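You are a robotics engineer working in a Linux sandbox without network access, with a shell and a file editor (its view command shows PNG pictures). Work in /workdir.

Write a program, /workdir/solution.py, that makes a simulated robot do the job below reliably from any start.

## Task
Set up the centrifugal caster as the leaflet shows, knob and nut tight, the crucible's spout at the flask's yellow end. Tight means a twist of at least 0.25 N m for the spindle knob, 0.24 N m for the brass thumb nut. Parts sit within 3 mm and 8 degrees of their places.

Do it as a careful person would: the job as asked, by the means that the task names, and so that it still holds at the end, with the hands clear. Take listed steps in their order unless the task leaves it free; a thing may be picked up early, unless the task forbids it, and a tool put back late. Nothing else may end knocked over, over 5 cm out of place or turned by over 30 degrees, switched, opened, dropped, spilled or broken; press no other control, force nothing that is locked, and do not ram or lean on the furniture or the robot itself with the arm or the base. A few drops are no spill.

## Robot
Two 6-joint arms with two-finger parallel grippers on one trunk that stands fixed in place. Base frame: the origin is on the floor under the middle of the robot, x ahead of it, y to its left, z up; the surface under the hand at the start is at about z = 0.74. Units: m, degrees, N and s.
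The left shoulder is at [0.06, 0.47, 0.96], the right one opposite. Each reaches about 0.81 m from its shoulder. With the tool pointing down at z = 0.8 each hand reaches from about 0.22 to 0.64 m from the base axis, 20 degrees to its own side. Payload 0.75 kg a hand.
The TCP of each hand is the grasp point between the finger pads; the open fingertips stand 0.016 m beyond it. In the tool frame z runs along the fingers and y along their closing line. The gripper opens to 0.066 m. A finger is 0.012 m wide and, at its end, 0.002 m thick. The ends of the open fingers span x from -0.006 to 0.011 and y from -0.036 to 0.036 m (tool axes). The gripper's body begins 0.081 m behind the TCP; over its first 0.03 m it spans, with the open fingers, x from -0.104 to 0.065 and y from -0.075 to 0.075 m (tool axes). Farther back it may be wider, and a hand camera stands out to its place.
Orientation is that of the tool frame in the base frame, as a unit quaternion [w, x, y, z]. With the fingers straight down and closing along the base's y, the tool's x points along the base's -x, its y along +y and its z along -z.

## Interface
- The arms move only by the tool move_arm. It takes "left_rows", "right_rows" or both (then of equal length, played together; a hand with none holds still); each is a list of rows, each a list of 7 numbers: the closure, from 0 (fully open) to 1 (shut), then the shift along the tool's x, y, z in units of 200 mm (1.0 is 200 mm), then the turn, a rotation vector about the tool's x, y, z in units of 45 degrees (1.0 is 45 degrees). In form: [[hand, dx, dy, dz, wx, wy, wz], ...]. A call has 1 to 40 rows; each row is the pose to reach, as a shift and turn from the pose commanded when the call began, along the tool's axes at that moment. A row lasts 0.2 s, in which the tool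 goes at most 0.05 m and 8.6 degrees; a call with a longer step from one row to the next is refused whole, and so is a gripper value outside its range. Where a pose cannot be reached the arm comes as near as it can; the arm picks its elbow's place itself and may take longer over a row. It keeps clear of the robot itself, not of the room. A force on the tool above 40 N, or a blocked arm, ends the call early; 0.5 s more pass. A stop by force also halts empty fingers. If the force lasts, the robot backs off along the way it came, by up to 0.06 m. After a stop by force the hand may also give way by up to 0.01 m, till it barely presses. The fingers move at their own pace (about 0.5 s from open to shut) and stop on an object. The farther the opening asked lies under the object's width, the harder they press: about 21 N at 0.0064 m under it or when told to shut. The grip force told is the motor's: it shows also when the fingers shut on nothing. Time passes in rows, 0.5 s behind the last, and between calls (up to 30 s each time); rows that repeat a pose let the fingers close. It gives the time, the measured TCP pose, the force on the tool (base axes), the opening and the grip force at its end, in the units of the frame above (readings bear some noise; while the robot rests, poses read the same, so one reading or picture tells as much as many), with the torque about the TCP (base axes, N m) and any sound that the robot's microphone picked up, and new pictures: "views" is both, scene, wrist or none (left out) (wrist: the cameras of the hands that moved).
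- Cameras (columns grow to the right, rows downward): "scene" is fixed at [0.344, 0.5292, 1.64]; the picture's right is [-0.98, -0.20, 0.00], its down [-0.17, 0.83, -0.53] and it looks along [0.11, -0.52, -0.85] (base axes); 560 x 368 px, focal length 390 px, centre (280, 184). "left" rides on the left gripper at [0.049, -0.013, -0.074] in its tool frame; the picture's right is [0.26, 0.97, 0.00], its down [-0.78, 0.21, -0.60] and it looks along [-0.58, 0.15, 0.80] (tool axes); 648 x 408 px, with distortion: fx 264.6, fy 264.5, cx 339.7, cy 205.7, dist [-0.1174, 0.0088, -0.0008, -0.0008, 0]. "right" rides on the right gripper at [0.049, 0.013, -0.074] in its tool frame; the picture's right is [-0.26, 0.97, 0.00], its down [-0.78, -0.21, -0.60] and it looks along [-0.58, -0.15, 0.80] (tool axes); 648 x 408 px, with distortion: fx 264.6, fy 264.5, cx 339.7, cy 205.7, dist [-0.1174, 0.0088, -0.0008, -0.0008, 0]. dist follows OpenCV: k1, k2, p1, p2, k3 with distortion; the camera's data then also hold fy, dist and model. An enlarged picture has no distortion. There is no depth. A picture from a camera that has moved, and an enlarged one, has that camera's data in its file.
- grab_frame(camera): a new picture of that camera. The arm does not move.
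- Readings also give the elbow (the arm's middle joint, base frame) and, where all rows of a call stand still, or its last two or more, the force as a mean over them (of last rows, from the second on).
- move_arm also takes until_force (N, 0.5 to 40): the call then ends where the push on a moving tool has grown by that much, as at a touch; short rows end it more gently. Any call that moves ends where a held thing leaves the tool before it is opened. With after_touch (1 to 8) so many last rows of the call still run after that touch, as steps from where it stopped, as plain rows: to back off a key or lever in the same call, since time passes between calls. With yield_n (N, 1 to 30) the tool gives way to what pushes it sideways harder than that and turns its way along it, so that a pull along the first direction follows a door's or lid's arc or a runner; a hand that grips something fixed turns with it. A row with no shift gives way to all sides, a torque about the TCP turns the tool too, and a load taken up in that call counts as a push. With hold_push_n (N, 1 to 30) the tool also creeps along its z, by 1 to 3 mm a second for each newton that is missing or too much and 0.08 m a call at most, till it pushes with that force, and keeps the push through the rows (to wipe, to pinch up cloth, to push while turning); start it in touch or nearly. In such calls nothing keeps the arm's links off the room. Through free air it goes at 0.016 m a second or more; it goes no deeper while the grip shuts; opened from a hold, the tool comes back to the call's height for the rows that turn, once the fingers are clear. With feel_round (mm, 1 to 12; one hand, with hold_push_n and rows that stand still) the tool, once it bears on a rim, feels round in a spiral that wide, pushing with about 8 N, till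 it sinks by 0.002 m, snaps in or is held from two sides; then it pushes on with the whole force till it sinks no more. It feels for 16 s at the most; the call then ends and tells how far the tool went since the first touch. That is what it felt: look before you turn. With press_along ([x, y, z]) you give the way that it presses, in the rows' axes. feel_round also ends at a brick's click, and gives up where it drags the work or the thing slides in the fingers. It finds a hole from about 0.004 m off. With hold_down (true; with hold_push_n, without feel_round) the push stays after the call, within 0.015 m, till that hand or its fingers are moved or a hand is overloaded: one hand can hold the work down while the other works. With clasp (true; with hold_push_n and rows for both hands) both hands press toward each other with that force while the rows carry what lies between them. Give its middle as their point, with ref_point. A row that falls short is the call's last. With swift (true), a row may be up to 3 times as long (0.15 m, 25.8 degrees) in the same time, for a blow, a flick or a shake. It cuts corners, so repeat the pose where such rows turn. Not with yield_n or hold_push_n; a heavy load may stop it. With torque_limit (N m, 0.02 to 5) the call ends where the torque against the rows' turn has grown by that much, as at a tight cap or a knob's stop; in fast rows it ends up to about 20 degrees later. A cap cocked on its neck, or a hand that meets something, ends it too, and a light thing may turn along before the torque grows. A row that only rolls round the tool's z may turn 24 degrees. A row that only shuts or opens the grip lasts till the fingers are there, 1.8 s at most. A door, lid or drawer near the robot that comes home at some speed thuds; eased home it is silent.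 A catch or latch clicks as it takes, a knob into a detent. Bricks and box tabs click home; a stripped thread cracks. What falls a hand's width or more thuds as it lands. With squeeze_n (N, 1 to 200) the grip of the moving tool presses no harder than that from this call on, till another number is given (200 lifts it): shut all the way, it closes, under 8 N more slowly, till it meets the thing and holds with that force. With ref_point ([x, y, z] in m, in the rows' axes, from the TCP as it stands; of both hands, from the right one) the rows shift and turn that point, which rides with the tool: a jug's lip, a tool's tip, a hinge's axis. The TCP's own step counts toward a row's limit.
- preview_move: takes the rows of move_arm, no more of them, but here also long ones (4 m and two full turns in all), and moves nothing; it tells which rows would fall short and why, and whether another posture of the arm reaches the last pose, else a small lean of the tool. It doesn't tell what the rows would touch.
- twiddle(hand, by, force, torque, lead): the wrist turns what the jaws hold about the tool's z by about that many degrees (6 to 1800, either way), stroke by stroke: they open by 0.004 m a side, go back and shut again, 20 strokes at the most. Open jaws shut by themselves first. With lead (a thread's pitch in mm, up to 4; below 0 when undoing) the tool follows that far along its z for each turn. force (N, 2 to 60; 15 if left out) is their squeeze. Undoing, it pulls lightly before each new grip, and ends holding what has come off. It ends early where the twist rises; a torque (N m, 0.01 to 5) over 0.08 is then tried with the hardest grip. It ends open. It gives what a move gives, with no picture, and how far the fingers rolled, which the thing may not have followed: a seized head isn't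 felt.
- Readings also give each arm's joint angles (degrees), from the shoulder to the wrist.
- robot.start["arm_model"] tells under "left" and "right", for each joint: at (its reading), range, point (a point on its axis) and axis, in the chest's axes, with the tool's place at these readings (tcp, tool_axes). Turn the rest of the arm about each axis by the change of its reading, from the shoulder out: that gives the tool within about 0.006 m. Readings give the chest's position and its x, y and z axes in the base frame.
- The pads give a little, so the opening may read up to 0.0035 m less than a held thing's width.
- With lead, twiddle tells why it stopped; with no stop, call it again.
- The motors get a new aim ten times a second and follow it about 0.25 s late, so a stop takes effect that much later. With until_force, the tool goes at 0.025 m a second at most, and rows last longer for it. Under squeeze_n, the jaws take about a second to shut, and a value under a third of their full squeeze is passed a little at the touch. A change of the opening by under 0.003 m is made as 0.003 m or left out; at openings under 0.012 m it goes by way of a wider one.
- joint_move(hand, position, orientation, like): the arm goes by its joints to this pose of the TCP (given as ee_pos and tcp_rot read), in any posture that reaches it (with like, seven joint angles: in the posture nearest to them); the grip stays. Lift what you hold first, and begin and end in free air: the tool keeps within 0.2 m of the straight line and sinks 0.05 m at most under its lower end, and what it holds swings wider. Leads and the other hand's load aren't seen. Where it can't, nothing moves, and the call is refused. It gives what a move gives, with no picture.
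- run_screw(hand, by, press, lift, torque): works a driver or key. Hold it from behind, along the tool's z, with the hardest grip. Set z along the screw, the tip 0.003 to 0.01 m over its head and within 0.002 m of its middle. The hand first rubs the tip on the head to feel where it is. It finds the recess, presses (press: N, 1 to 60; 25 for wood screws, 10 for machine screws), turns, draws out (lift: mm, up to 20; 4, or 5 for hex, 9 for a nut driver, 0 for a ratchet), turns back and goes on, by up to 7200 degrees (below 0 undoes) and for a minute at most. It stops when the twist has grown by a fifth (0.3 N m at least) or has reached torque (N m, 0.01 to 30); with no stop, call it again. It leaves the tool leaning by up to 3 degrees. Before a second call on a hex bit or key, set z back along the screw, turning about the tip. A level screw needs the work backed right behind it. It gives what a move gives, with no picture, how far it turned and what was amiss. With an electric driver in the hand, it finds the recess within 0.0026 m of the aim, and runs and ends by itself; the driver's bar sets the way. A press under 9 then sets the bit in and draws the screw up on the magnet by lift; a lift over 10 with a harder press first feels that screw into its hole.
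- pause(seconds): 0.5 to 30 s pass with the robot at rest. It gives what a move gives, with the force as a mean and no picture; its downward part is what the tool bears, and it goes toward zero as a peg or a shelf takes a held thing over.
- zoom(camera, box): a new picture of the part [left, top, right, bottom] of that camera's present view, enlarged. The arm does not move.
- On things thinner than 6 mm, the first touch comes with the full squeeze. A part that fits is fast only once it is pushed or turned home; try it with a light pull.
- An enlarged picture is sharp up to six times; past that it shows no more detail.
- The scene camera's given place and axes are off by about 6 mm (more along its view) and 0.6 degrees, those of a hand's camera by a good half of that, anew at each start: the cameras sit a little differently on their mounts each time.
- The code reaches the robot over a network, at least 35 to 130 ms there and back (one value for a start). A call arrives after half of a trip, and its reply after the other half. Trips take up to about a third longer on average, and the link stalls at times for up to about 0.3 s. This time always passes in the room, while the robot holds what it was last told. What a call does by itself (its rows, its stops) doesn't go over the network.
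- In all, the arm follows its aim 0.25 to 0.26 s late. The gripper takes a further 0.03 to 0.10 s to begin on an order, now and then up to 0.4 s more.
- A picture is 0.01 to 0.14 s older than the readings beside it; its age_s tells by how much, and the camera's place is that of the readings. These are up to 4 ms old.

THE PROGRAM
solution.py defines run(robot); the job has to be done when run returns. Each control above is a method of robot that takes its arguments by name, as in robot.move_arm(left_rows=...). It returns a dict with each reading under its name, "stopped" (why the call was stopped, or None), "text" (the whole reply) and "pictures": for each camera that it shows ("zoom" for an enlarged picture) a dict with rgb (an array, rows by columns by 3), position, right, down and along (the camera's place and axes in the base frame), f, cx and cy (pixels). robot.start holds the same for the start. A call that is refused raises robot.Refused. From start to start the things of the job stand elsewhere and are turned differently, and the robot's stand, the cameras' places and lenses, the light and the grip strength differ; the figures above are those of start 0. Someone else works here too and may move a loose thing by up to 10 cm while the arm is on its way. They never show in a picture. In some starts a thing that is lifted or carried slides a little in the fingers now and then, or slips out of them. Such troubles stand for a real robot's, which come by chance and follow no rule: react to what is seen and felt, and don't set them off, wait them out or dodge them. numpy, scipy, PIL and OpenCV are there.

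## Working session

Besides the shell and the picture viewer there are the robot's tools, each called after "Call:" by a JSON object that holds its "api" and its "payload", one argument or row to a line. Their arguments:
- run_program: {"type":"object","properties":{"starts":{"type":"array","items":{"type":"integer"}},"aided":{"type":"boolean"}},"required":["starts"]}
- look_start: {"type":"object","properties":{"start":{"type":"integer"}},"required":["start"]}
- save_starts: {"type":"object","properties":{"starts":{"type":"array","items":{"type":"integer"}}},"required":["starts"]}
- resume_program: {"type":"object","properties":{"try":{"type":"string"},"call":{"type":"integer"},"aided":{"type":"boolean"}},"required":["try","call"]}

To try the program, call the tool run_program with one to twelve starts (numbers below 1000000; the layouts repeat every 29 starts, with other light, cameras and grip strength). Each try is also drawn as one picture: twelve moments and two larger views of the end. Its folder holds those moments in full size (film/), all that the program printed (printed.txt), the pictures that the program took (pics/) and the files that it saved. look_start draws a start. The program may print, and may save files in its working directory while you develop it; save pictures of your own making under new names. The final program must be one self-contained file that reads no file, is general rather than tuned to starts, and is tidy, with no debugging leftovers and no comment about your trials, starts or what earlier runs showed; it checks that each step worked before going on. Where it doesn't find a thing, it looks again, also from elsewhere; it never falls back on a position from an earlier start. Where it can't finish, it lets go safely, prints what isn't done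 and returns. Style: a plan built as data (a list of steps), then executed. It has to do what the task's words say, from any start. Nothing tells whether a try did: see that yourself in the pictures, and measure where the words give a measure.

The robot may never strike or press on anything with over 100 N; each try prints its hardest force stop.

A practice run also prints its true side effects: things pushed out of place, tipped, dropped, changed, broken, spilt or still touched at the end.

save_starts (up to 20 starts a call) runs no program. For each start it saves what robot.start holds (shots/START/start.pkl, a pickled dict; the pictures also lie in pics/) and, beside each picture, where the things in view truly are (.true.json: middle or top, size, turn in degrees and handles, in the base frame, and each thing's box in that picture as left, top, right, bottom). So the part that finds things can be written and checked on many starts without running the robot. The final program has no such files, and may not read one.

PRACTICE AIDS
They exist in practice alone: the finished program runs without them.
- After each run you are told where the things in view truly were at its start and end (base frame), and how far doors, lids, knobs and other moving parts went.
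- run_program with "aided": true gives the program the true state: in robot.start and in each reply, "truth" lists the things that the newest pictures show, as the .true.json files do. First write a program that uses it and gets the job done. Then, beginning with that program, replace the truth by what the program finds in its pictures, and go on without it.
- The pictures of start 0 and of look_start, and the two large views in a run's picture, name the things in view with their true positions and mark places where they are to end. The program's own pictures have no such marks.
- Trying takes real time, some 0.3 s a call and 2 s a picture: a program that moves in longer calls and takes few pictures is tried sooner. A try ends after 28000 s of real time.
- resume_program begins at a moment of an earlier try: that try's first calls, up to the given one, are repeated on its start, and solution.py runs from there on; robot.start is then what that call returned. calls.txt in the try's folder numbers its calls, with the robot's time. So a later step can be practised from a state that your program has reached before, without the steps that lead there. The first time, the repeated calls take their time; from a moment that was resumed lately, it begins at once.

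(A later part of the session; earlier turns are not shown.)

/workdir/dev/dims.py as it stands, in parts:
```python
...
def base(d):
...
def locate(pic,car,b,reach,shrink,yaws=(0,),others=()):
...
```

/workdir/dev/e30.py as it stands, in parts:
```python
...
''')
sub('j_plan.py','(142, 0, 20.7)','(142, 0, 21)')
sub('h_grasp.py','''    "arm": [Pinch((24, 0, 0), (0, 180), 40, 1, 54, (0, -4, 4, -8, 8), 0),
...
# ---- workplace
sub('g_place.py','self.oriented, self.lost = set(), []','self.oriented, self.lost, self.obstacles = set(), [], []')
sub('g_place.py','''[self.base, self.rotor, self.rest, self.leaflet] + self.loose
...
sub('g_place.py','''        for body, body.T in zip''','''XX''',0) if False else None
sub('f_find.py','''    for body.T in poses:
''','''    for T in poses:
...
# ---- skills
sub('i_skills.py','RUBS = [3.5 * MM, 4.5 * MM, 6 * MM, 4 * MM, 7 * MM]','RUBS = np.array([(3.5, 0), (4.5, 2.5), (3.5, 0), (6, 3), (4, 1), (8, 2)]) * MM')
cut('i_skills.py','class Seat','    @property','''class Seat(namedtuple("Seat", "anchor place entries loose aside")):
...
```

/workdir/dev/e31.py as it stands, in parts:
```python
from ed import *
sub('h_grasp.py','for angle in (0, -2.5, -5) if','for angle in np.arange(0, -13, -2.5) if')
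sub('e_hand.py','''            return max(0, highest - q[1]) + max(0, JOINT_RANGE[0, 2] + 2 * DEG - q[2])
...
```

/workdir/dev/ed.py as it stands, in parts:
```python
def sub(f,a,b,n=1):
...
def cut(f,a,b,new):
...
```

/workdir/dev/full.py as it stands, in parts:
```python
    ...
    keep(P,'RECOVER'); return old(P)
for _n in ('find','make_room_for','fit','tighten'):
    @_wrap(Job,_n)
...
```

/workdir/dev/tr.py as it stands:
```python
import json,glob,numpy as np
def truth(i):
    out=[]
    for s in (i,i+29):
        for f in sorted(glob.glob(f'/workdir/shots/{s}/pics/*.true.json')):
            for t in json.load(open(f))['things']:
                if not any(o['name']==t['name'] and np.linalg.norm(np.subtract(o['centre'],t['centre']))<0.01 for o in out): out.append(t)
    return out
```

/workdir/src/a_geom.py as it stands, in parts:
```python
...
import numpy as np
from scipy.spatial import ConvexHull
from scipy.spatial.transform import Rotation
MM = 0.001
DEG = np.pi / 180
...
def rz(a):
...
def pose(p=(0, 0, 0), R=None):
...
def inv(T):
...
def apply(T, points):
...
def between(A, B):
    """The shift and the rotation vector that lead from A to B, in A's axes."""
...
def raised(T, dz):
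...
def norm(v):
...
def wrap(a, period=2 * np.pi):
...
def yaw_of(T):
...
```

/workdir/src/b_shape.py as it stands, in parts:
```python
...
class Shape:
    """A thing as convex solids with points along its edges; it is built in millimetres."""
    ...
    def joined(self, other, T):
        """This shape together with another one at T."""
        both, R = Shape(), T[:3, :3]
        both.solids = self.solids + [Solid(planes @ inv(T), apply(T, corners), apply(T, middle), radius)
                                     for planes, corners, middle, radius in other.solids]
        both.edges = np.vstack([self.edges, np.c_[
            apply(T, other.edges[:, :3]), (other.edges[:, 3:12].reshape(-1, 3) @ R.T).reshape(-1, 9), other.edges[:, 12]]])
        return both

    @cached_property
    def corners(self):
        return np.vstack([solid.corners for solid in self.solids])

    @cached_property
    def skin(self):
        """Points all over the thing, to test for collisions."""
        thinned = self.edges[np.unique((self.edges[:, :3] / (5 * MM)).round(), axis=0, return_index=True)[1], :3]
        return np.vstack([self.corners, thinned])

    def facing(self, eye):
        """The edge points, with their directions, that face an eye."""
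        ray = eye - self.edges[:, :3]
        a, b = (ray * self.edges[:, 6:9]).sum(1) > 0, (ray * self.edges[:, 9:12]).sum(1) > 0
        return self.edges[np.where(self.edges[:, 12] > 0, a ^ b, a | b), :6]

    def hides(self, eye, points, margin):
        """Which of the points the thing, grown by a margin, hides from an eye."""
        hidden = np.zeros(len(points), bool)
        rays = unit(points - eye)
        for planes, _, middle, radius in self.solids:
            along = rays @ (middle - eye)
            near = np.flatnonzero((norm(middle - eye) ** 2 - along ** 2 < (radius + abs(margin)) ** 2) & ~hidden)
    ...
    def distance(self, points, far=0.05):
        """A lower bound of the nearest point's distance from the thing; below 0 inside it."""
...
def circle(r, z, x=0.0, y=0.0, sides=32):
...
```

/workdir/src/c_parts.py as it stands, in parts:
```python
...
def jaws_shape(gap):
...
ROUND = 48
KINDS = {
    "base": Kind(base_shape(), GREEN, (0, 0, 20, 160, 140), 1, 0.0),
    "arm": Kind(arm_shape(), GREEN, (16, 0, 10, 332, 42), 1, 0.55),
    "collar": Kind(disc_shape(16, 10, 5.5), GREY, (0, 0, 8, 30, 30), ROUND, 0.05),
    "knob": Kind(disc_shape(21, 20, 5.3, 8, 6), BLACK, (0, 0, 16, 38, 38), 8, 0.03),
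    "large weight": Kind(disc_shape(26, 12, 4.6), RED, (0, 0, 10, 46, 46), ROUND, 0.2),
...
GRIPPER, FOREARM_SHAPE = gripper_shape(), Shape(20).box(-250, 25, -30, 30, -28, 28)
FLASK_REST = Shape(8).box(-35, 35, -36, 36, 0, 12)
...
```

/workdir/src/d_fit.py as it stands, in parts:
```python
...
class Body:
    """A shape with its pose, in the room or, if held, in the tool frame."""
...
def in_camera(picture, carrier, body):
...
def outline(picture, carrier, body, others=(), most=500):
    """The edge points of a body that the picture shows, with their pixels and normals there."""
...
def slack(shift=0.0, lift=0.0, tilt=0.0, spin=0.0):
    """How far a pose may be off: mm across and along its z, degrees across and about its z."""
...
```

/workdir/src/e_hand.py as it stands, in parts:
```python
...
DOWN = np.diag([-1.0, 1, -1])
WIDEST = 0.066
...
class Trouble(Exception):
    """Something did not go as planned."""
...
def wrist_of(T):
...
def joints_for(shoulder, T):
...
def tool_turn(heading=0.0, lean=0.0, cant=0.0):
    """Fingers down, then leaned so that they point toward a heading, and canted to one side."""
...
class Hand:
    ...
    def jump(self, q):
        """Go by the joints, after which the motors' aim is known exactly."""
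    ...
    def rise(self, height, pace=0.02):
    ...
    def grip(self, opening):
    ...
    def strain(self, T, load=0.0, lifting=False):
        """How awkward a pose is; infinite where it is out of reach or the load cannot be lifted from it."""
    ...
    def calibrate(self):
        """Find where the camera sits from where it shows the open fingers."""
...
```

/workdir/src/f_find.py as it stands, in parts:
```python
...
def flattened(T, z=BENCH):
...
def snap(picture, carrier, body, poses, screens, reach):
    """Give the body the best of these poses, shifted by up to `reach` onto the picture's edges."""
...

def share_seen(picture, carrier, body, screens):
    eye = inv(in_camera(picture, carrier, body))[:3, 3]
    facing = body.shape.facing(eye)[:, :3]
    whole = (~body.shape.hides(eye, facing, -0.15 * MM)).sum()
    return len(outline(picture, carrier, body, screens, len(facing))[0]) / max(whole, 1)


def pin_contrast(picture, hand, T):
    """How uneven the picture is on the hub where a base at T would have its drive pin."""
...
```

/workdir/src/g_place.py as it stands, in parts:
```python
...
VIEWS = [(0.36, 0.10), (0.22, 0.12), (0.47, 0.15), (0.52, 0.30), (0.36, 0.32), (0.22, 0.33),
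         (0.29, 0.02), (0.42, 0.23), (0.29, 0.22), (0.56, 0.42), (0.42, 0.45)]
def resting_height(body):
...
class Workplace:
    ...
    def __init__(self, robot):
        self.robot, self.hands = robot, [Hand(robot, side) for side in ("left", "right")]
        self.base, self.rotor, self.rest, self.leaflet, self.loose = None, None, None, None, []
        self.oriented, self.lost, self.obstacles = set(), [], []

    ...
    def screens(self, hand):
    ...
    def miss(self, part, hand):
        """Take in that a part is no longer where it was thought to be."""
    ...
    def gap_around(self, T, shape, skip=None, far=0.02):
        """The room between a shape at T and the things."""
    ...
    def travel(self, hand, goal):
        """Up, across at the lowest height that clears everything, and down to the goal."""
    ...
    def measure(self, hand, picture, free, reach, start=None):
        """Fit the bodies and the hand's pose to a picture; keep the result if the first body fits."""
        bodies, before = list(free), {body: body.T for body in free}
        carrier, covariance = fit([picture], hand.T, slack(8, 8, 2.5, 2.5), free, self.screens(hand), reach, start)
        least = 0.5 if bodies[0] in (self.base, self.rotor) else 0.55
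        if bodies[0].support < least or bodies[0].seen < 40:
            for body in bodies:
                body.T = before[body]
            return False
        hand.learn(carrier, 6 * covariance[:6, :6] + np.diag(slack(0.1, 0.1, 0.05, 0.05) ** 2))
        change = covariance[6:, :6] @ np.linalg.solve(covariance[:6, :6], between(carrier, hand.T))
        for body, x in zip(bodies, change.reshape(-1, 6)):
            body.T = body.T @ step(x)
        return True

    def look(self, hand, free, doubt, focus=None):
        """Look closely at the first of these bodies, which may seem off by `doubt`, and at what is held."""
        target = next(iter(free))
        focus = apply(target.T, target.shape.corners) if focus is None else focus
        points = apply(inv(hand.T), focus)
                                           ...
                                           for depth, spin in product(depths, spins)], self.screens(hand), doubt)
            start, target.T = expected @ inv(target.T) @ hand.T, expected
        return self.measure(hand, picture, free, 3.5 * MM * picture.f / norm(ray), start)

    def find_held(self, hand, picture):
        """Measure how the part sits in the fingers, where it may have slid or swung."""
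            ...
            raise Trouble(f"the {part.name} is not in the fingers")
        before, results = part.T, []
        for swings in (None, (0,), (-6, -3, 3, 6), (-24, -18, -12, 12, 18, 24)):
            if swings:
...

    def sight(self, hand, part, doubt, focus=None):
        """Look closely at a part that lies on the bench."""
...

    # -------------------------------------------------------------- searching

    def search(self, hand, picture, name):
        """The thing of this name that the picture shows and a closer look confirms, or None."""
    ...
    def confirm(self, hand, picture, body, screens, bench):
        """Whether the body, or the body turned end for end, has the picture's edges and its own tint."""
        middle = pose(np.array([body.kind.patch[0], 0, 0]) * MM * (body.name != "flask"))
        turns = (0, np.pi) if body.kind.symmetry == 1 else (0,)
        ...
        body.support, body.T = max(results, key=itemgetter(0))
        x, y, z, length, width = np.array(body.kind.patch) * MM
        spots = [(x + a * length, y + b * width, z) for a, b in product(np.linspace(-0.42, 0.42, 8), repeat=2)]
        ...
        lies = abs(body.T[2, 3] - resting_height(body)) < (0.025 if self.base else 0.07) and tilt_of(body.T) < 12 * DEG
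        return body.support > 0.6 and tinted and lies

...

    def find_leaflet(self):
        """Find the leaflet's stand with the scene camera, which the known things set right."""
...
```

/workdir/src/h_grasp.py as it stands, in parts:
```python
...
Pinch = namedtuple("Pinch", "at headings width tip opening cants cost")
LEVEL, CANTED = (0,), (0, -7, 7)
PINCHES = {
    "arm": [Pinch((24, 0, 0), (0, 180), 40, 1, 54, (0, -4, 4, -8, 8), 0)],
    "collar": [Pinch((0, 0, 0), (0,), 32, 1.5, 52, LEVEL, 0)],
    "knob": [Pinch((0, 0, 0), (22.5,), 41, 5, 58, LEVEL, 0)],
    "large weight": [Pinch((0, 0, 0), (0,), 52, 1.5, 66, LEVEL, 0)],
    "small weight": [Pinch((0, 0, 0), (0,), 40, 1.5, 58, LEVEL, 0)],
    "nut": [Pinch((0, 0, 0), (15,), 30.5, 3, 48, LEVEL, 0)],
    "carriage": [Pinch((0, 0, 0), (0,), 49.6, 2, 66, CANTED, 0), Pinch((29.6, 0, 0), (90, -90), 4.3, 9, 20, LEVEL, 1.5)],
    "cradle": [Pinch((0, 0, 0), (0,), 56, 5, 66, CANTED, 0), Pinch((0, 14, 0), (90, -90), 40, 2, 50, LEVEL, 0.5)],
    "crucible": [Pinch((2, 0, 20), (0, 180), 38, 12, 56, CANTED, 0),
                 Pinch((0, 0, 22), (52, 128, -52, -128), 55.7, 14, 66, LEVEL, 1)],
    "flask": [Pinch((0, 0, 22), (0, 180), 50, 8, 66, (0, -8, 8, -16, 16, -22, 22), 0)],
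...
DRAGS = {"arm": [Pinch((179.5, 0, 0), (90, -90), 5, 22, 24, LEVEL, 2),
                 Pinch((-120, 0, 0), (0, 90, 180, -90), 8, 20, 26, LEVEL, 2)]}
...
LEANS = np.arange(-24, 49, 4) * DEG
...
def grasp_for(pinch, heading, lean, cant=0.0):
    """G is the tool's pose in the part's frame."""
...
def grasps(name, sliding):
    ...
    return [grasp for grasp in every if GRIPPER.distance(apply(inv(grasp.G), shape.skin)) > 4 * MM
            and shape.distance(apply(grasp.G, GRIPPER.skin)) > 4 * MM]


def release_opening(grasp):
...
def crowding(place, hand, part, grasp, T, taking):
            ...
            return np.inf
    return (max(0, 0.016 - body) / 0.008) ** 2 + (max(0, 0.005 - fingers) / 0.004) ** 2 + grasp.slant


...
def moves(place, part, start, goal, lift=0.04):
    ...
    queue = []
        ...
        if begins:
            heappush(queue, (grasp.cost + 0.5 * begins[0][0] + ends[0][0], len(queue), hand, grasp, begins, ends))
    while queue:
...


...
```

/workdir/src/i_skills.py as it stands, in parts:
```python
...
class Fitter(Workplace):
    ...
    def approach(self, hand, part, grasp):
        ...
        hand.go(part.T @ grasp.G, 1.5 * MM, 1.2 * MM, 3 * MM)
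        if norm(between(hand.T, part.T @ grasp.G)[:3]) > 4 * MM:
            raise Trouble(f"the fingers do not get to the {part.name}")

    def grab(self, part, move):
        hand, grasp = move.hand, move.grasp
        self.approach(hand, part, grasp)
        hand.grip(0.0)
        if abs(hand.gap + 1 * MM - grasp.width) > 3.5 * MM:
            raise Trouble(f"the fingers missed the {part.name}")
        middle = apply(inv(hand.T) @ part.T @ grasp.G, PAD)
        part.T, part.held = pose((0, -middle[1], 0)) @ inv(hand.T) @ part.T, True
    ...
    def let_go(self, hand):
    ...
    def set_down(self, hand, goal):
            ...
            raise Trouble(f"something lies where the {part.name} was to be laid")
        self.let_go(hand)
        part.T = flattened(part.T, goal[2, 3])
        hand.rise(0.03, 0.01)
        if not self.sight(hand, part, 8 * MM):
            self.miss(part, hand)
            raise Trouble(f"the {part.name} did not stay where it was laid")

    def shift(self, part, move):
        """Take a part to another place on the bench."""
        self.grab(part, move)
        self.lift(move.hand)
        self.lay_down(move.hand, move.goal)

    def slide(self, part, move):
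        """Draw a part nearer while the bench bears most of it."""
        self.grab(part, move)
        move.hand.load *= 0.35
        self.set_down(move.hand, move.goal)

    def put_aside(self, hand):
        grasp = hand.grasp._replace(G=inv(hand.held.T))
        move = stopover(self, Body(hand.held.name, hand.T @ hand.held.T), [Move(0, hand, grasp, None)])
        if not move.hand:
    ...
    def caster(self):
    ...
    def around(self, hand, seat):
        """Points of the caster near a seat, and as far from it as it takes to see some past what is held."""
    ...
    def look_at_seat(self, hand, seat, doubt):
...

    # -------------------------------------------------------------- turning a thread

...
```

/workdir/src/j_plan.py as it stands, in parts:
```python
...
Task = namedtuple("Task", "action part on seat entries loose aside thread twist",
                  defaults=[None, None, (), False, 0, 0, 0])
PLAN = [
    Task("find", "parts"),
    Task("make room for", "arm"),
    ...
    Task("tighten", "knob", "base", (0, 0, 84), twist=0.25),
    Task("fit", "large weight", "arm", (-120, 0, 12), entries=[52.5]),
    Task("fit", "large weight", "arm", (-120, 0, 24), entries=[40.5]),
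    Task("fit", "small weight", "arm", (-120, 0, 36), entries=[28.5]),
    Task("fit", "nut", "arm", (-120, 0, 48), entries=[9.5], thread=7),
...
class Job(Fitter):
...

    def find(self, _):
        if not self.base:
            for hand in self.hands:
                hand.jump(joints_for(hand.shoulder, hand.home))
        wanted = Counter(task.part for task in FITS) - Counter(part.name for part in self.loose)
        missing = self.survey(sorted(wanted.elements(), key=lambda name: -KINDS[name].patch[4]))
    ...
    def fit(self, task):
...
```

View /workdir/dev/a.png

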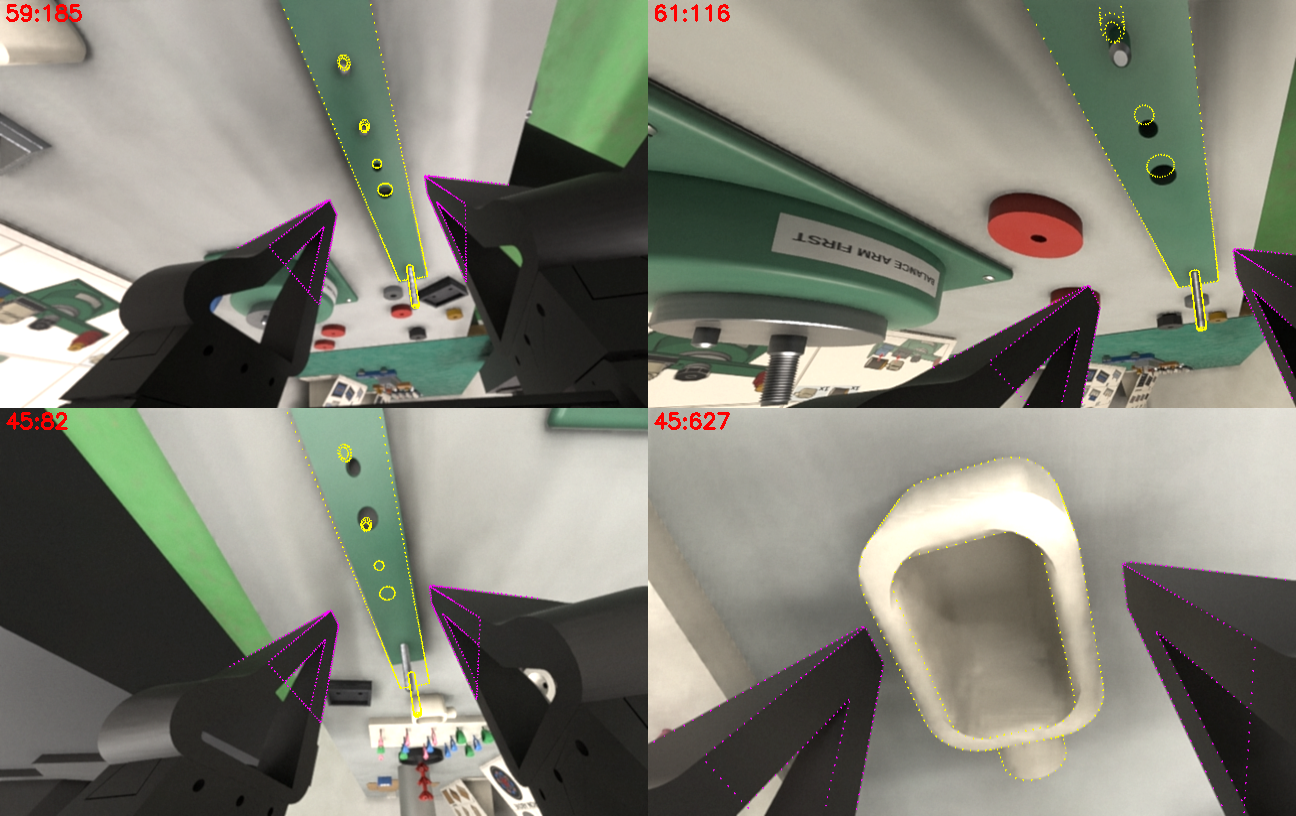

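```bash
cd /workdir/dev; python3 - <<'E'
from ed import *
sub('a_geom.py','import ConvexHull','import ConvexHull, KDTree')
sub('b_shape.py','''    def facing(self, eye):''','''    @cached_property
    def end_for_end(self):
        x = self.solids[0].corners[:, 0]
        return pose((x.min() + x.max(), 0, 0), rz(np.pi))

    @cached_property
    def marks(self):
        """The shape with only those edges that tell one end of it from the other."""
        marks = self.joined(Shape(), np.eye(4))
        own, turned = (np.c_[apply(T, self.edges[:, :3]), abs(self.edges[:, 3:6]) * 5 * MM]
                       for T in (np.eye(4), self.end_for_end))
        marks.edges = self.edges[KDTree(turned).query(own)[0] > 2 * MM]
        return marks

    def facing(self, eye):''')
sub('f_find.py','''def share_seen(picture''','''def slide_along(picture, carrier, body, screens, reach):
    """Shift a long body along itself till its marks lie on the picture's edges."""
    marks = Body(body.name, body.T, shape=body.shape.marks)
    snap(picture, carrier, marks, [body.T @ pose((x, 0, 0)) for x in np.arange(-reach, reach, 3 * MM)], screens, 2 * MM)
    body.T = marks.T


def marks_support(picture, carrier, body, screens):
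    """How much of what tells a part's ends apart is in the picture; not a number where that is hidden."""
    marks = Body(body.name, body.T, shape=body.shape.marks)
    fit([picture], carrier, slack(), {marks: slack(0.5, 0.5)}, [other for other in screens if other is not body], 4)
    return marks.support if marks.seen > 12 else np.nan


def share_seen(picture''')
sub('g_place.py','''        least = 0.5 if bodies[0] in (self.base, self.rotor) else 0.55
        if bodies[0].support < least or bodies[0].seen < 40:
''','''        first = bodies[0]
        if first in self.loose and first.kind.symmetry == 1:
            wrong = first.support < 0.48 or marks_support(picture, carrier, first, self.screens(hand)) < 0.42
        else:
            wrong = first.support < (0.55 if first in self.loose else 0.5)
        if wrong or first.seen < 40:
''')
cut('g_place.py','''            start, target.T = expected @ inv(target.T) @ hand.T, expected''','''    def find_held(''','''            if target.name == "arm" and target in self.loose:
                slide_along(picture, hand.T, target, self.screens(hand), doubt)
            start, target.T = expected @ inv(target.T) @ hand.T, expected
        depths = apply(in_camera(picture, hand.T, target), outline(picture, hand.T, target, most=100)[0])[:, 2]
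        return self.measure(hand, picture, free, 3.5 * MM * picture.f / np.median([*depths, norm(ray)]), start)

''')
sub('g_place.py','''        before, results = part.T, []
        for swings''','''        if part.name != "arm" and share_seen(picture, hand.T, part, screens) < 0.3:
            return
        before, results = part.T, []
        for swings''')
cut('g_place.py','''    def sight(self, hand, part, doubt, focus=None):''','''    # -------------------------------------------------------------- searching''','''    def sight(self, hand, part, doubt):
        """Look closely at a part that lies on the bench, or at the stretch of it near the fingers."""
        skin = apply(part.T, part.shape.skin)
        away = norm(skin - hand.T[:3, 3])
        free = {part: slack(15, 0.2, 0.1, 8 * (part.kind.symmetry < ROUND))}
        return self.look(hand, free, doubt, skin[away < np.hypot(away.min(), 0.08)])

''')
cut('g_place.py','''        middle = pose(np.array([body.kind.patch[0], 0, 0])''','''        x, y, z, length, width = np.array(body.kind.patch) * MM''','''        marked, results = body.kind.symmetry == 1 and body.name != "base", []
        for guess in [body.T, body.T @ body.shape.end_for_end][:1 + marked]:
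            snap(picture, hand.T, body, [guess @ pose(R=rz(a * DEG)) for a in (-6, -3, -1.5, 0, 1.5, 3, 6)],
                 screens, 0.012)
            if body.name == "arm":
                fit([picture], hand.T, slack(), {body: slack(8, 8, 1, 4)}, screens, 14)
                slide_along(picture, hand.T, body, screens, 0.08)
            for reach in (14, 7):
                fit([picture], hand.T, slack(), {body: slack(8, 8, 3, 4)}, screens, reach)
            marks = np.nan_to_num(marks_support(picture, hand.T, body, screens)) if marked else 1
            results.append((marks, body.support, body.T))
        marks, body.support, body.T = max(results, key=lambda result: result[0] + result[1])
''')
cut('g_place.py','''        return body.support > 0.6 and tinted and lies''','''    def find_leaflet(self):''','''        return marks > 0.5 and body.support > (0.45 if body.name == "arm" else 0.6) and tinted and lies

    def views(self, near=None):
        """The hands' places for a look at the bench; those that show the point `near` come first."""
        views = [(hand, pose((x, y * hand.sign, 1.02), DOWN)) for some in (VIEWS[:3], VIEWS[3:6], VIEWS[6:])
                 for hand in self.hands for x, y in some]
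        return views if near is None else sorted(views, key=lambda view: norm(view[1][:2, 3] + (0.08, 0) - near[:2]))

    def pictures(self, views):
        """Go to one view after another and give the hand with its picture."""
        for hand, view in views:
            hand.grip(WIDEST)
            self.travel(hand, view)
            if hand.mount is not hand.told_mount or hand.calibrate():
                yield hand, hand.picture()

    def find_base(self):
        """Find the caster's base, and set the readings of both hands right by it."""
        for finder, picture in self.pictures(self.views()):
            rough, _ = self.search(finder, picture, "base")
            if rough and all(self.orient(hand, rough.T[:3, 3]) for hand in
                             sorted(self.hands, key=lambda hand: norm(hand.shoulder - rough.T[:3, 3]))):
                return
            self.base = None
        raise Trouble("the caster's base is not to be seen")

    def orient(self, hand, spot):
        """Look at the base from the hand's own side. The first hand to see it fixes its pose."""
        heading = np.arctan2(*(spot - hand.shoulder)[1::-1])
        views = [(hand, pose((*spot[:2], 0.98), rz(heading + aside * DEG)) @ pose((-back, 0, 0), tool_turn(0, 0.4)))
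                 for back, aside in ((0.08, 0), (0.1, 15), (0.1, -15), (0.13, 0))]
        for _, picture in self.pictures(view for view in views if hand.strain(view[1]) < np.inf):
            known, self.base = self.base, None
            seen, close = self.search(hand, picture, "base")
            self.base = known or seen and self.base_with_pin(hand, seen.T)
            if seen and self.base:
                ends = round(wrap(yaw_of(self.base.T) - yaw_of(seen.T)) / np.pi)
                start = self.base.T @ inv(seen.T @ pose(R=rz(ends * np.pi))) @ hand.T
                if self.measure(hand, close, {self.base: slack()}, 6, start):
                    return True
            self.base = known
        return False

    def base_with_pin(self, hand, T):
        """The base seen at T, put level on the bench and turned the way that its drive pin shows, or None."""
        ends = [T, T @ pose(R=rz(np.pi))]
        hub = hand.picture(apply(inv(hand.T) @ T, circle(36, 66) * MM))
        contrasts = np.array([pin_contrast(hub, hand, end) for end in ends])
        if not contrasts.max() > 2 * contrasts.min():
            return None
        T = ends[contrasts.argmax()]
        level = flattened(T) @ inv(T) @ hand.T
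        return Body("base", flattened(pose(wrist_of(hand.T) - wrist_of(level)) @ T))

    def survey(self, names, near=None):
        """Look from one place after another till these things are found. Gives what is still missing."""
        names = list(names)
        for hand, picture in self.pictures(self.views(near) if names else ()):
            if share_seen(picture, hand.T, self.base, self.screens(hand)) > 0.5:
                self.look(hand, {self.base: slack()}, 0.015)
            for name in list(names):
                body, _ = self.search(hand, picture, name)
                if body and self.take_in(body, (hand.T @ hand.mount)[:3, 3]):
                    names.remove(name)
            if not names:
                break
        return names

    def take_in(self, body, eye):
        """Put a part that an eye has seen on the bench, unless a known thing is there."""
        ray = body.T[:3, 3] - eye
        body.T = pose(eye + ray * (resting_height(body) - eye[2]) / ray[2], rz(yaw_of(body.T)))
        if self.gap_around(body.T, body.shape, self.rest) < -5 * MM or \\
                any(norm((body.T - other.T)[:3, 3]) < 0.02 for other in self.loose):
            return False
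        self.loose.append(body)
        if body.name == "flask" and not self.rest:
            self.rest = Body("rest", flattened(body.T), shape=FLASK_REST)
        return True

''')
sub('g_place.py','''        self.oriented, self.lost, self.obstacles = set(), [], []''','''        self.lost, self.obstacles = [], []''')
sub('j_plan.py','''    Task("find", "parts"),''','''    Task("locate", "base"),
    Task("find", "parts"),''')
sub('j_plan.py','''    def find(self, _):
        if not self.base:
            for hand in self.hands:
                hand.jump(joints_for(hand.shoulder, hand.home))
''','''    def locate(self, _):
        self.base = None
        for hand in self.hands:
            hand.jump(joints_for(hand.shoulder, hand.home))
        self.find_base()

    def find(self, _):
''')
sub('dev/full.py',"('find','make_room_for'","('locate','find','make_room_for'")
sub('h_grasp.py''' if 0 else 'h_grasp.py','''Pinch((29.6, 0, 0), (90, -90), 4.3, 9, 20, LEVEL, 1.5)''','''Pinch((29.6, 0, 0), (90, -90), 4.3, 10, 15, LEVEL, 1.5)''')
sub('h_grasp.py','''38, 12, 56, CANTED, 0),
                 Pinch((0, 0, 22), (52, 128, -52, -128), 55.7, 14, 66, LEVEL, 1)],''','''38, 12, 56, CANTED, 0)],''')
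sub('h_grasp.py','''    return (max(0, 0.016 - body) / 0.008) ** 2 + (max(0, 0.005 - fingers) / 0.004) ** 2 + grasp.slant
''','''    sight = np.array([(T @ grasp.G @ hand.mount)[:3, 3], apply(T, np.array(part.kind.patch[:3]) * MM)])
    blind = bool(place.rotor) and place.rotor.shape.hides(*apply(inv(place.rotor.T), sight)[:, None], 0)[0]
    return (max(0, 0.016 - body) / 0.008) ** 2 + (max(0, 0.005 - fingers) / 0.004) ** 2 + grasp.slant + 1.5 * blind
''')
sub('h_grasp.py','''    sight = np.array([(T @ grasp.G @ hand.mount)[:3, 3], apply(T, np.array(part.kind.patch[:3]) * MM)])
    blind = bool(place.rotor) and place.rotor.shape.hides(*apply(inv(place.rotor.T), sight)[:, None], 0)[0]
''','''    blind = False
    if place.rotor:
        on_arm = inv(place.rotor.T) @ T
        middle = apply(on_arm, np.array([part.kind.patch[:3]]) * MM)
        blind = place.rotor.shape.hides((on_arm @ grasp.G @ hand.mount)[:3, 3], middle, 0).any()
''')
cut('i_skills.py','''        self.let_go(hand)
        hand.rise(0.025, 6 * MM)

    def inspect''','''    # -------------------------------------------------------------- turning a thread''','''        self.let_go(hand)

    def inspect(self, hand, part, seat):
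        """Rise till a part on the caster shows, and measure it: on its seat, where it was let go, or stuck on
        its way down."""
        free = {part: slack(2, 3, 2, 6 * (part.kind.symmetry < ROUND)), **self.caster()}
        stuck = [raised(seat.T, height) for height in np.arange(5 * MM, seat.entries[0] + 3 * MM, 5 * MM)]
        left = part.T
        for _ in range(4):
            hand.rise(0.025, 6 * MM)
            part.T = seat.T
            if part.name != "arm" and share_seen(hand.view, hand.T, part, self.screens(hand)) < 0.4:
                continue
            self.look_at_seat(hand, seat, 4 * MM)
            for T in [seat.T, left] + stuck:
                part.T = T
                if self.look(hand, free, 3 * MM, np.vstack([apply(T, part.shape.corners), self.around(hand, seat)])):
                    return
        self.miss(part, hand)
        raise Trouble(f"the {part.name} does not show on its seat")

''')
E
cat t20.py
```

```text
from sim import *
def dry(P,only=99):
    out=[]
    def shift(part,m): out.append(f"<{part.name} {gs(m)} to {m.goal[:2,3].round(2)} y{yaw_of(m.goal)/DEG:.0f}>"); part.T=m.goal
    P.shift=shift; P.slide=lambda part,m:(out.append('slide'),shift(part,m))
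    if only>1: P.make_room_for(None); out.append('|')
    for task in FITS[:only]:
        part=P.part_for(task); seat=P.seat_of(task); goal=raised(seat.T,-task.thread*MM)
        try:
            m=P.ready_move(part,seat.T,seat.entries[0]+0.03)
            if m.cost>3.5 or m.grasp.slant or only==1: out.append(f"{task.part} {gs(m)};")
        except Trouble as e: out.append(f"**{task.part} {'no ideal' if not next(moves(P,part,None,goal),None) else 'no pick'}**")
        if task.thread:
            part.T=raised(goal,0.009)
            try: h,g,(a,b)=P.stroke_for(part); out+=[f"[{h.side[0]} l{np.arcsin(-g.G[2,0])/DEG:.0f} {(a-b)/DEG:.0f}]"]*int(a-b<1.5)
            except Trouble: out.append('**stroke**')
        part.T=goal; P.attach(part)
    return ' '.join(out)
def chart(P,extra=(),s=900):
    im=np.full((int(.75*s),int(1.1*s),3),255,np.uint8); f=lambda p:np.c_[(0.55-p[:,1])*s,(0.85-p[:,0])*s].astype(np.int32)
    cv2.polylines(im,[f(np.array([[.178,-.55],[.178,.55]]))],False,(0,0,255))
    for b,c in [(b,(0,0,0)) for b in P.things()]+[(b,(255,0,0)) for b in extra]:
        for so in b.shape.solids: cv2.polylines(im,[cv2.convexHull(f(apply(b.T,so.corners)))],True,c)
    return im
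if __name__=='__main__':
  for i in map(int,sys.argv[1:]):
    t0=time.time(); print(i,np.round(BASES[i],3),dry(fake(i),int(os.environ.get('ONLY',99))),f'{time.time()-t0:.0f}s',flush=True)
```

```bash
cd /workdir/dev; cat sim.py; (timeout 560 python3 t20.py $(seq 0 2 28) > o1.txt 2>&1 &  timeout 560 python3 t20.py $(seq 1 2 27) > o2.txt 2>&1; wait); cat o1.txt o2.txt | sort -n | sed 's/large weight/LW/g; s/small weight/SW/g; s/ to \[[^]]*\] y-\?[0-9]*//g' | cut -c1-420
```

```text
from lib import *
from tr import truth
OLD=pickle.load(open('/workdir/dev/bases.pkl','rb'))
def base_of(i):
    o=OLD[i][:2,3]; return np.round((o-0.005)/0.05)*0.05+0.005
if 0:
  for i in range(29):
    T=truth(i)+(truth(i+29) if i<11 else []); r=[t['centre'][1] for t in T if 'ring' in t['name']]
    print(i,OLD[i][:2,3].round(3),base_of(i),round(max(r)+0.47,3) if r else None,len([t for t in truth(i) if t['name'] in KIND]))
BASES={i:base_of(i) for i in range(29)}; BASES.update({10:(.605,.055),19:(.605,.005),20:(.555,.055),21:(.505,-.095),24:(.455,-.095),17:(.505,.055)})
def fake(i,base=None):
    st=pickle.load(open(f'/workdir/shots/{i}/start.pkl','rb')); P=Job(NS(start=st))
    P.base=Body('base',pose((*(BASES[i] if base is None else base),BENCH),rz(-90*DEG)))
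    P.loose=[Body(KIND[t['name']],tpose(t)) for t in truth(i) if t['name'] in KIND]
    if i==13: P.loose.append(Body('collar',pose((0.4,0.2,BENCH))))
    f=[b for b in P.loose if b.name=='flask'][0]; P.rest=Body('rest',flattened(f.T),shape=Shape(8).box(-35, 35, -36, 36, 0, 12))
    if os.path.exists('/workdir/dev/leaf.pkl'): P.leaflet=Body('leaflet',pickle.load(open('/workdir/dev/leaf.pkl','rb'))[i],shape=LEAFLET)
    return P
def gs(m):
    G=m.goal@m.grasp.G; z=G[:3,2]; y=G[:3,1]
    return f"{m.hand.side[0]}{m.cost:.1f} w{m.grasp.width*1e3:.0f} l{np.arcsin(-G[2,0])/DEG:.0f}"+(f" c{np.arcsin(y[2])/DEG:.0f}" if abs(y[2])>.02 else '')+(f" s{m.grasp.slant}" if m.grasp.slant else '')
0 [0.555 0.055] | arm l6.0 w40 l40 c4; carriage r3.9 w4 l36; crucible r5.2 w38 l32 c-7; <flask r3.9 w50 l18 c22> 12s
1 [ 0.505 -0.095] <collar l0.0 w32 l12> <LW l0.5 w52 l28> <carriage r1.4 w50 l4> | <knob l0.1 w41 l4> <cradle r1.6 w40 l32> 17s
2 [0.505 0.005] <SW l0.4 w40 l8> | arm r3.7 w40 l24 c-4; 15s
3 [0.555 0.005] <LW l1.0 w52 l32> <carriage r0.6 w50 l12> | arm r6.2 w40 l40 c-4; [l l40 82] <flask r3.5 w50 l-8> 14s
4 [0.455 0.005] <LW l0.6 w52 l-0> | <arm r0.8 w40 l-4 c8> 22s
5 [0.455 0.005] | arm r4.2 w40 l24 c8; <cradle r1.1 w40 l24> 17s
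6 [0.455 0.055] | slide <arm l54.3 w40 l8> <arm l3.5 w40 l-8> 22s
7 [0.505 0.105] | <crucible r0.3 w38 l-0> <flask r4.0 w50 l28> 21s
8 [0.505 0.055] <LW l0.2 w52 l8> <SW r0.9 w40 l12> | crucible r3.5 w38 l-24; 20s
9 [0.555 0.005] <LW l-0.1 w52 l8> <SW l1.2 w40 l36> <carriage r2.9 w4 l40> | arm r6.1 w40 l40 c-4; [l l40 82] <flask r3.5 w50 l-0> 14s
10 [0.605 0.055] <SW l0.3 w40 l20> | slide <arm r48.3 w40 l16> <arm r7.7 w40 l24> arm l14.0 w40 l43 c8; [l l40 75] cradle r8.3 w56 l36 c-7; carriage r5.4 w4 l48; **crucible no ideal** <flask r3.5 w50 l4> flask r5.3 w50 l43 c-8; 13s
11 [0.555 0.005] | <arm l6.5 w40 l28> arm r5.7 w40 l40 c-4; [l l40 82] 9s
12 [0.505 0.055] <SW l0.6 w40 l16> <carriage r1.2 w50 l24> | flask r3.6 w50 l-0 c-8; 18s
13 [0.505 0.055] <carriage r1.8 w50 l12> | <cradle r1.3 w40 l28> 19s
14 [ 0.505 -0.045] <LW r1.7 w52 l4> | SW r4.0 w40 l44; 13s
15 [ 0.505 -0.045] <LW l0.1 w52 l8> <SW l0.7 w40 l24> | 13s
16 [ 0.455 -0.095] <LW l0.1 w52 l12> <cradle r0.2 w56 l-0> | 15s
17 [0.505 0.055] <LW l-0.0 w52 l8> <cradle r0.8 w40 l12> | <arm l2.1 w40 l8> crucible r4.0 w38 l-24 c7; 19s
18 [0.455 0.005] <collar l0.6 w32 l8> | 19s
19 [0.605 0.005] <SW l0.9 w40 l24> <carriage r1.6 w50 l4> | arm r17.0 w40 l47 c-8; [l l48 52] cradle r4.8 w56 l28 c-7; carriage r3.7 w4 l36; **crucible no ideal** <flask r3.5 w50 l12 c8> flask r3.8 w50 l36 c-8; 8s
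20 [0.555 0.055] <SW l0.1 w40 l8> <carriage r1.6 w4 l20> | arm l5.9 w40 l36 c4; cradle r4.1 w56 l32; carriage r3.6 w4 l36; <crucible r1.0 w38 l8> crucible r5.2 w38 l32 c-7; <flask r4.1 w50 l20 c8> 18s
21 [ 0.505 -0.095] <SW l0.3 w40 l16> <carriage r0.4 w50 l-0> | <knob l0.0 w41 l8> 10s
22 [ 0.455 -0.045] <collar l0.1 w32 l8> | <arm r3.5 w40 l24 c4> 17s
23 [ 0.555 -0.045] <carriage r0.9 w50 l20> <cradle r0.0 w56 l8> | arm r4.0 w40 l32 c-4; knob l3.6 w41 l48; 8s
24 [ 0.455 -0.095] | 14s
25 [0.505 0.055] <LW l0.3 w52 l8> <carriage r1.2 w50 l8> <cradle r0.4 w56 l20> | <flask r3.7 w50 l24> 24s
26 [0.555 0.055] <flask r4.7 w50 l32 c-8> | arm l5.9 w40 l36 c4; cradle r4.3 w56 l44; carriage r4.2 w4 l32; crucible r5.6 w38 l32 c-7; 12s
27 [0.555 0.055] <LW l0.2 w52 l12> <carriage r2.0 w50 l24> | arm l6.4 w40 l40 c4; carriage r3.6 w4 l36; <crucible r1.3 w38 l4> crucible r5.4 w38 l32 c-7; <flask r4.1 w50 l28> 17s
28 [0.505 0.155] <carriage r0.9 w4 l28> | cradle r4.0 w56 l36; <flask r3.2 w50 l16> 19s
```

```bash
cd /workdir/dev; python3 - <<'E'
from ed import *
sub('h_grasp.py','''38, 12, 56, CANTED, 0)],''','''38, 12, 56, CANTED, 0)]
    + [Pinch((0.6, 14.5 * side, 17), (-90 * side,), 52.6, 11, 66, LEVEL, 2) for side in (-1, 1)],''')
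sub('h_grasp.py','''            and shape.distance(apply(grasp.G, GRIPPER.skin)) > 4 * MM]''','''            and shape.distance(apply(grasp.G, GRIPPER.skin)) > 4 * MM
            and jaws_shape(round(release_opening(grasp) / MM)).distance(apply(inv(grasp.G), shape.skin)) > MM]''')
sub('h_grasp.py','''            heappush(queue, (grasp.cost + 0.5''','''            grasp = grasp._replace(cost=grasp.cost + place.misgrasps[part.name, hand, grasp.width])
            heappush(queue, (grasp.cost + 0.5''')
sub('g_place.py','''        self.lost, self.obstacles = [], []''','''        self.lost, self.obstacles, self.misgrasps = [], [], Counter()''')
sub('i_skills.py','''        if norm(between(hand.T, part.T @ grasp.G)[:3]) > 4 * MM:
''','''        if norm(between(hand.T, part.T @ grasp.G)[:3]) > 4 * MM:
            self.misgrasps[part.name, hand, grasp.width] += 1
''')
sub('i_skills.py','''    def grab(self, part, move):
        hand, grasp = move.hand, move.grasp
        self.approach(hand, part, grasp)
        hand.grip(0.0)
        if abs(hand.gap + 1 * MM - grasp.width) > 3.5 * MM:
            raise Trouble(f"the fingers missed the {part.name}")
''','''    def pinch(self, hand, part, grasp):
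        hand.grip(0.0)
        if abs(hand.gap + 1 * MM - grasp.width) > 3.5 * MM:
            self.misgrasps[part.name, hand, grasp.width] += 1
            raise Trouble(f"the fingers missed the {part.name}")

    def grab(self, part, move):
        hand, grasp = move.hand, move.grasp
        self.approach(hand, part, grasp)
        self.pinch(hand, part, grasp)
''')
sub('i_skills.py','''            hand.grip(0.0)
            if abs(hand.gap + 1 * MM - grasp.width) > 3.5 * MM:
                raise Trouble(f"the fingers missed the {part.name}")
            drag''','''            self.pinch(hand, part, grasp)
            drag''')
E
python3 - <<'E'
from lib import *
import collections
for n in PINCHES:
    shape=KINDS[n].shape
    every=[grasp_for(p,h*DEG,l,c*DEG) for p in PINCHES[n]+DRAGS.get(n,[]) for h,l,c in product(p.headings,LEANS,p.cants)]
    old=[g for g in every if GRIPPER.distance(apply(inv(g.G), shape.skin)) > 4 * MM and shape.distance(apply(g.G, GRIPPER.skin)) > 4 * MM]
    print(n,dict(Counter(round(g.width*1e3) for g in old)),dict(Counter(round(g.width*1e3) for g in grasps(n,True))))
print([len(KINDS[n].shape.marks.edges) for n in ('arm','crucible','flask')])
E
python3 t20.py 10 19 | sed 's/.*\]; \?//' | cut -c1-900 | sed 's/.*cradle r/cradle r/'; sed -i 's/LAST=99/LAST=4/' full.py; ./mk.sh dev/full.py
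```

```text
arm {40: 162, 5: 38, 8: 76} {40: 162, 5: 38, 8: 76}
collar {32: 19} {32: 19}
knob {41: 19} {41: 19}
large weight {52: 19} {52: 19}
small weight {40: 19} {40: 19}
nut {30: 19} {30: 19}
carriage {50: 57, 4: 38} {50: 57, 4: 38}
cradle {56: 57, 40: 38} {56: 57, 40: 38}
crucible {38: 114, 53: 38} {38: 114, 53: 12}
flask {50: 266} {50: 266}
[1755, 346, 192]
cradle r8.3 w56 l36 c-7; carriage r5.4 w4 l48; <crucible r1.6 w38 l8 to [ 0.44 -0.28] y180> crucible r7.2 w53 l48; <flask r3.5 w50 l4 to [ 0.44 -0.23] y90> flask r5.3 w50 l43 c-8; 14s
cradle r4.8 w56 l28 c-7; carriage r3.7 w4 l36; crucible r5.8 w53 l32; <flask r3.5 w50 l12 c8 to [ 0.42 -0.23] y90> flask r3.8 w50 l36 c-8; 8s
```

Call:
{"api": "run_program", "payload": {
  "starts": [68,50],
  "aided": true
}}

```text
start 68: the program ran to its end; ended at 306 s after 178 calls; force stops 6, the hardest at 40 N; side effects: none; picture: runs/027_start68/film.png
truly, at the start (base frame, m): caster arm middle [0.506, -0.059, 0.773], turned 172.0 degrees; spindle collar middle [0.41, 0.105, 0.745], turned 72.0 degrees; large counterweight middle [0.387, 0.207, 0.746], turned -103.0 degrees; large counterweight middle [0.627, 0.355, 0.746], turned 32.0 degrees; small counterweight middle [0.642, 0.212, 0.746], turned -53.0 degrees; crucible carriage middle [0.669, -0.221, 0.748], turned 143.0 degrees; crucible middle [0.447, -0.27, 0.758], turned 85.0 degrees; flask cradle middle [0.392, -0.181, 0.752], turned 30.0 degrees; plaster flask middle [0.565, -0.224, 0.771], turned -70.0 degrees; spindle knob middle [0.553, 0.2, 0.75], turned -77.0 degrees; brass thumb nut middle [0.392, 0.328, 0.747], turned 77.0 degrees; flask rest middle [0.565, -0.224, 0.746], turned -70.0 degrees; pink wax ring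 middle [0.45, -0.415, 0.765], turned 0.0 degrees; pink wax ring middle [0.5, -0.415, 0.765], turned 0.0 degrees; pink wax ring middle [0.55, -0.415, 0.765], turned 0.0 degrees; green wax ring middle [0.45, -0.465, 0.764], turned 0.0 degrees
truly, at the end (base frame, m): caster arm middle [0.504, 0.04, 0.773], turned -88.0 degrees; spindle collar middle [0.41, 0.105, 0.745], turned 72.0 degrees; large counterweight middle [0.387, 0.207, 0.746], turned -103.0 degrees; large counterweight middle [0.627, 0.355, 0.746], turned 32.0 degrees; small counterweight middle [0.644, 0.257, 0.746], turned -95.0 degrees; crucible carriage middle [0.669, -0.221, 0.748], turned 143.0 degrees; crucible middle [0.447, -0.27, 0.758], turned 85.0 degrees; flask cradle middle [0.443, -0.178, 0.752], turned 34.0 degrees; plaster flask middle [0.565, -0.224, 0.771], turned -70.0 degrees; spindle knob middle [0.553, 0.2, 0.75], turned -77.0 degrees; brass thumb nut middle [0.392, 0.328, 0.747], turned 77.0 degrees; pink wax ring middle [0.45, -0.415, 0.765], turned 0.0 degrees; green wax ring middle [0.45, -0.465, 0.764], turned 0.0 degrees; pink wax ring middle [0.45, -0.515, 0.765], turned 0.0 degrees; pink wax ring middle [0.5, -0.415, 0.765], turned 0.0 degrees; blue wax ring middle [0.5, -0.465, 0.764], turned 0.0 degrees
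[155] fit arm: the arm does not go on
steps 3/16 calls 178 pics 74 t=306 real 361 cpu 31

start 50: the program ran to its end; ended at 216 s after 124 calls; force stops 0; side effects: none; picture: runs/027_start50/film.png
truly, at the start (base frame, m): caster arm middle [0.294, -0.084, 0.773], turned 90.0 degrees; spindle collar middle [0.378, 0.03, 0.745], turned 103.0 degrees; large counterweight middle [0.671, 0.211, 0.746], turned 16.0 degrees; large counterweight middle [0.592, 0.102, 0.746], turned 44.0 degrees; small counterweight middle [0.501, 0.049, 0.746], turned 36.0 degrees; crucible carriage middle [0.415, -0.263, 0.748], turned 158.0 degrees; crucible middle [0.38, -0.388, 0.758], turned -115.0 degrees; flask cradle middle [0.371, -0.058, 0.752], turned 131.0 degrees; plaster flask middle [0.555, -0.41, 0.771], turned -107.0 degrees; spindle knob middle [0.389, 0.176, 0.75], turned -125.0 degrees; brass thumb nut middle [0.31, 0.222, 0.747], turned -52.0 degrees; flask rest middle [0.555, -0.409, 0.746], turned -107.0 degrees
truly, at the end (base frame, m): caster arm middle [0.506, -0.111, 0.835], turned -90.0 degrees; spindle collar middle [0.378, 0.03, 0.745], turned 103.0 degrees; large counterweight middle [0.671, 0.211, 0.746], turned 16.0 degrees; large counterweight middle [0.592, 0.102, 0.746], turned 44.0 degrees; small counterweight middle [0.496, 0.131, 0.746], turned -5.0 degrees; crucible carriage middle [0.415, -0.263, 0.748], turned 158.0 degrees; crucible middle [0.38, -0.388, 0.758], turned -115.0 degrees; flask cradle middle [0.371, -0.058, 0.752], turned 131.0 degrees; plaster flask middle [0.555, -0.41, 0.771], turned -107.0 degrees; spindle knob middle [0.389, 0.176, 0.75], turned -125.0 degrees; brass thumb nut middle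 [0.31, 0.222, 0.747], turned -52.0 degrees; pink wax ring middle [0.35, -0.565, 0.765], turned 0.0 degrees; pink wax ring middle [0.4, -0.565, 0.765], turned 0.0 degrees; green wax ring middle [0.35, -0.615, 0.764], turned 0.0 degrees; pink wax ring middle [0.45, -0.565, 0.765], turned 0.0 degrees; pink wax ring middle [0.35, -0.665, 0.765], turned 0.0 degrees
[59] make room for arm: the small weight is not where it was
steps 4/16 calls 124 pics 62 t=216 real 284 cpu 28
```

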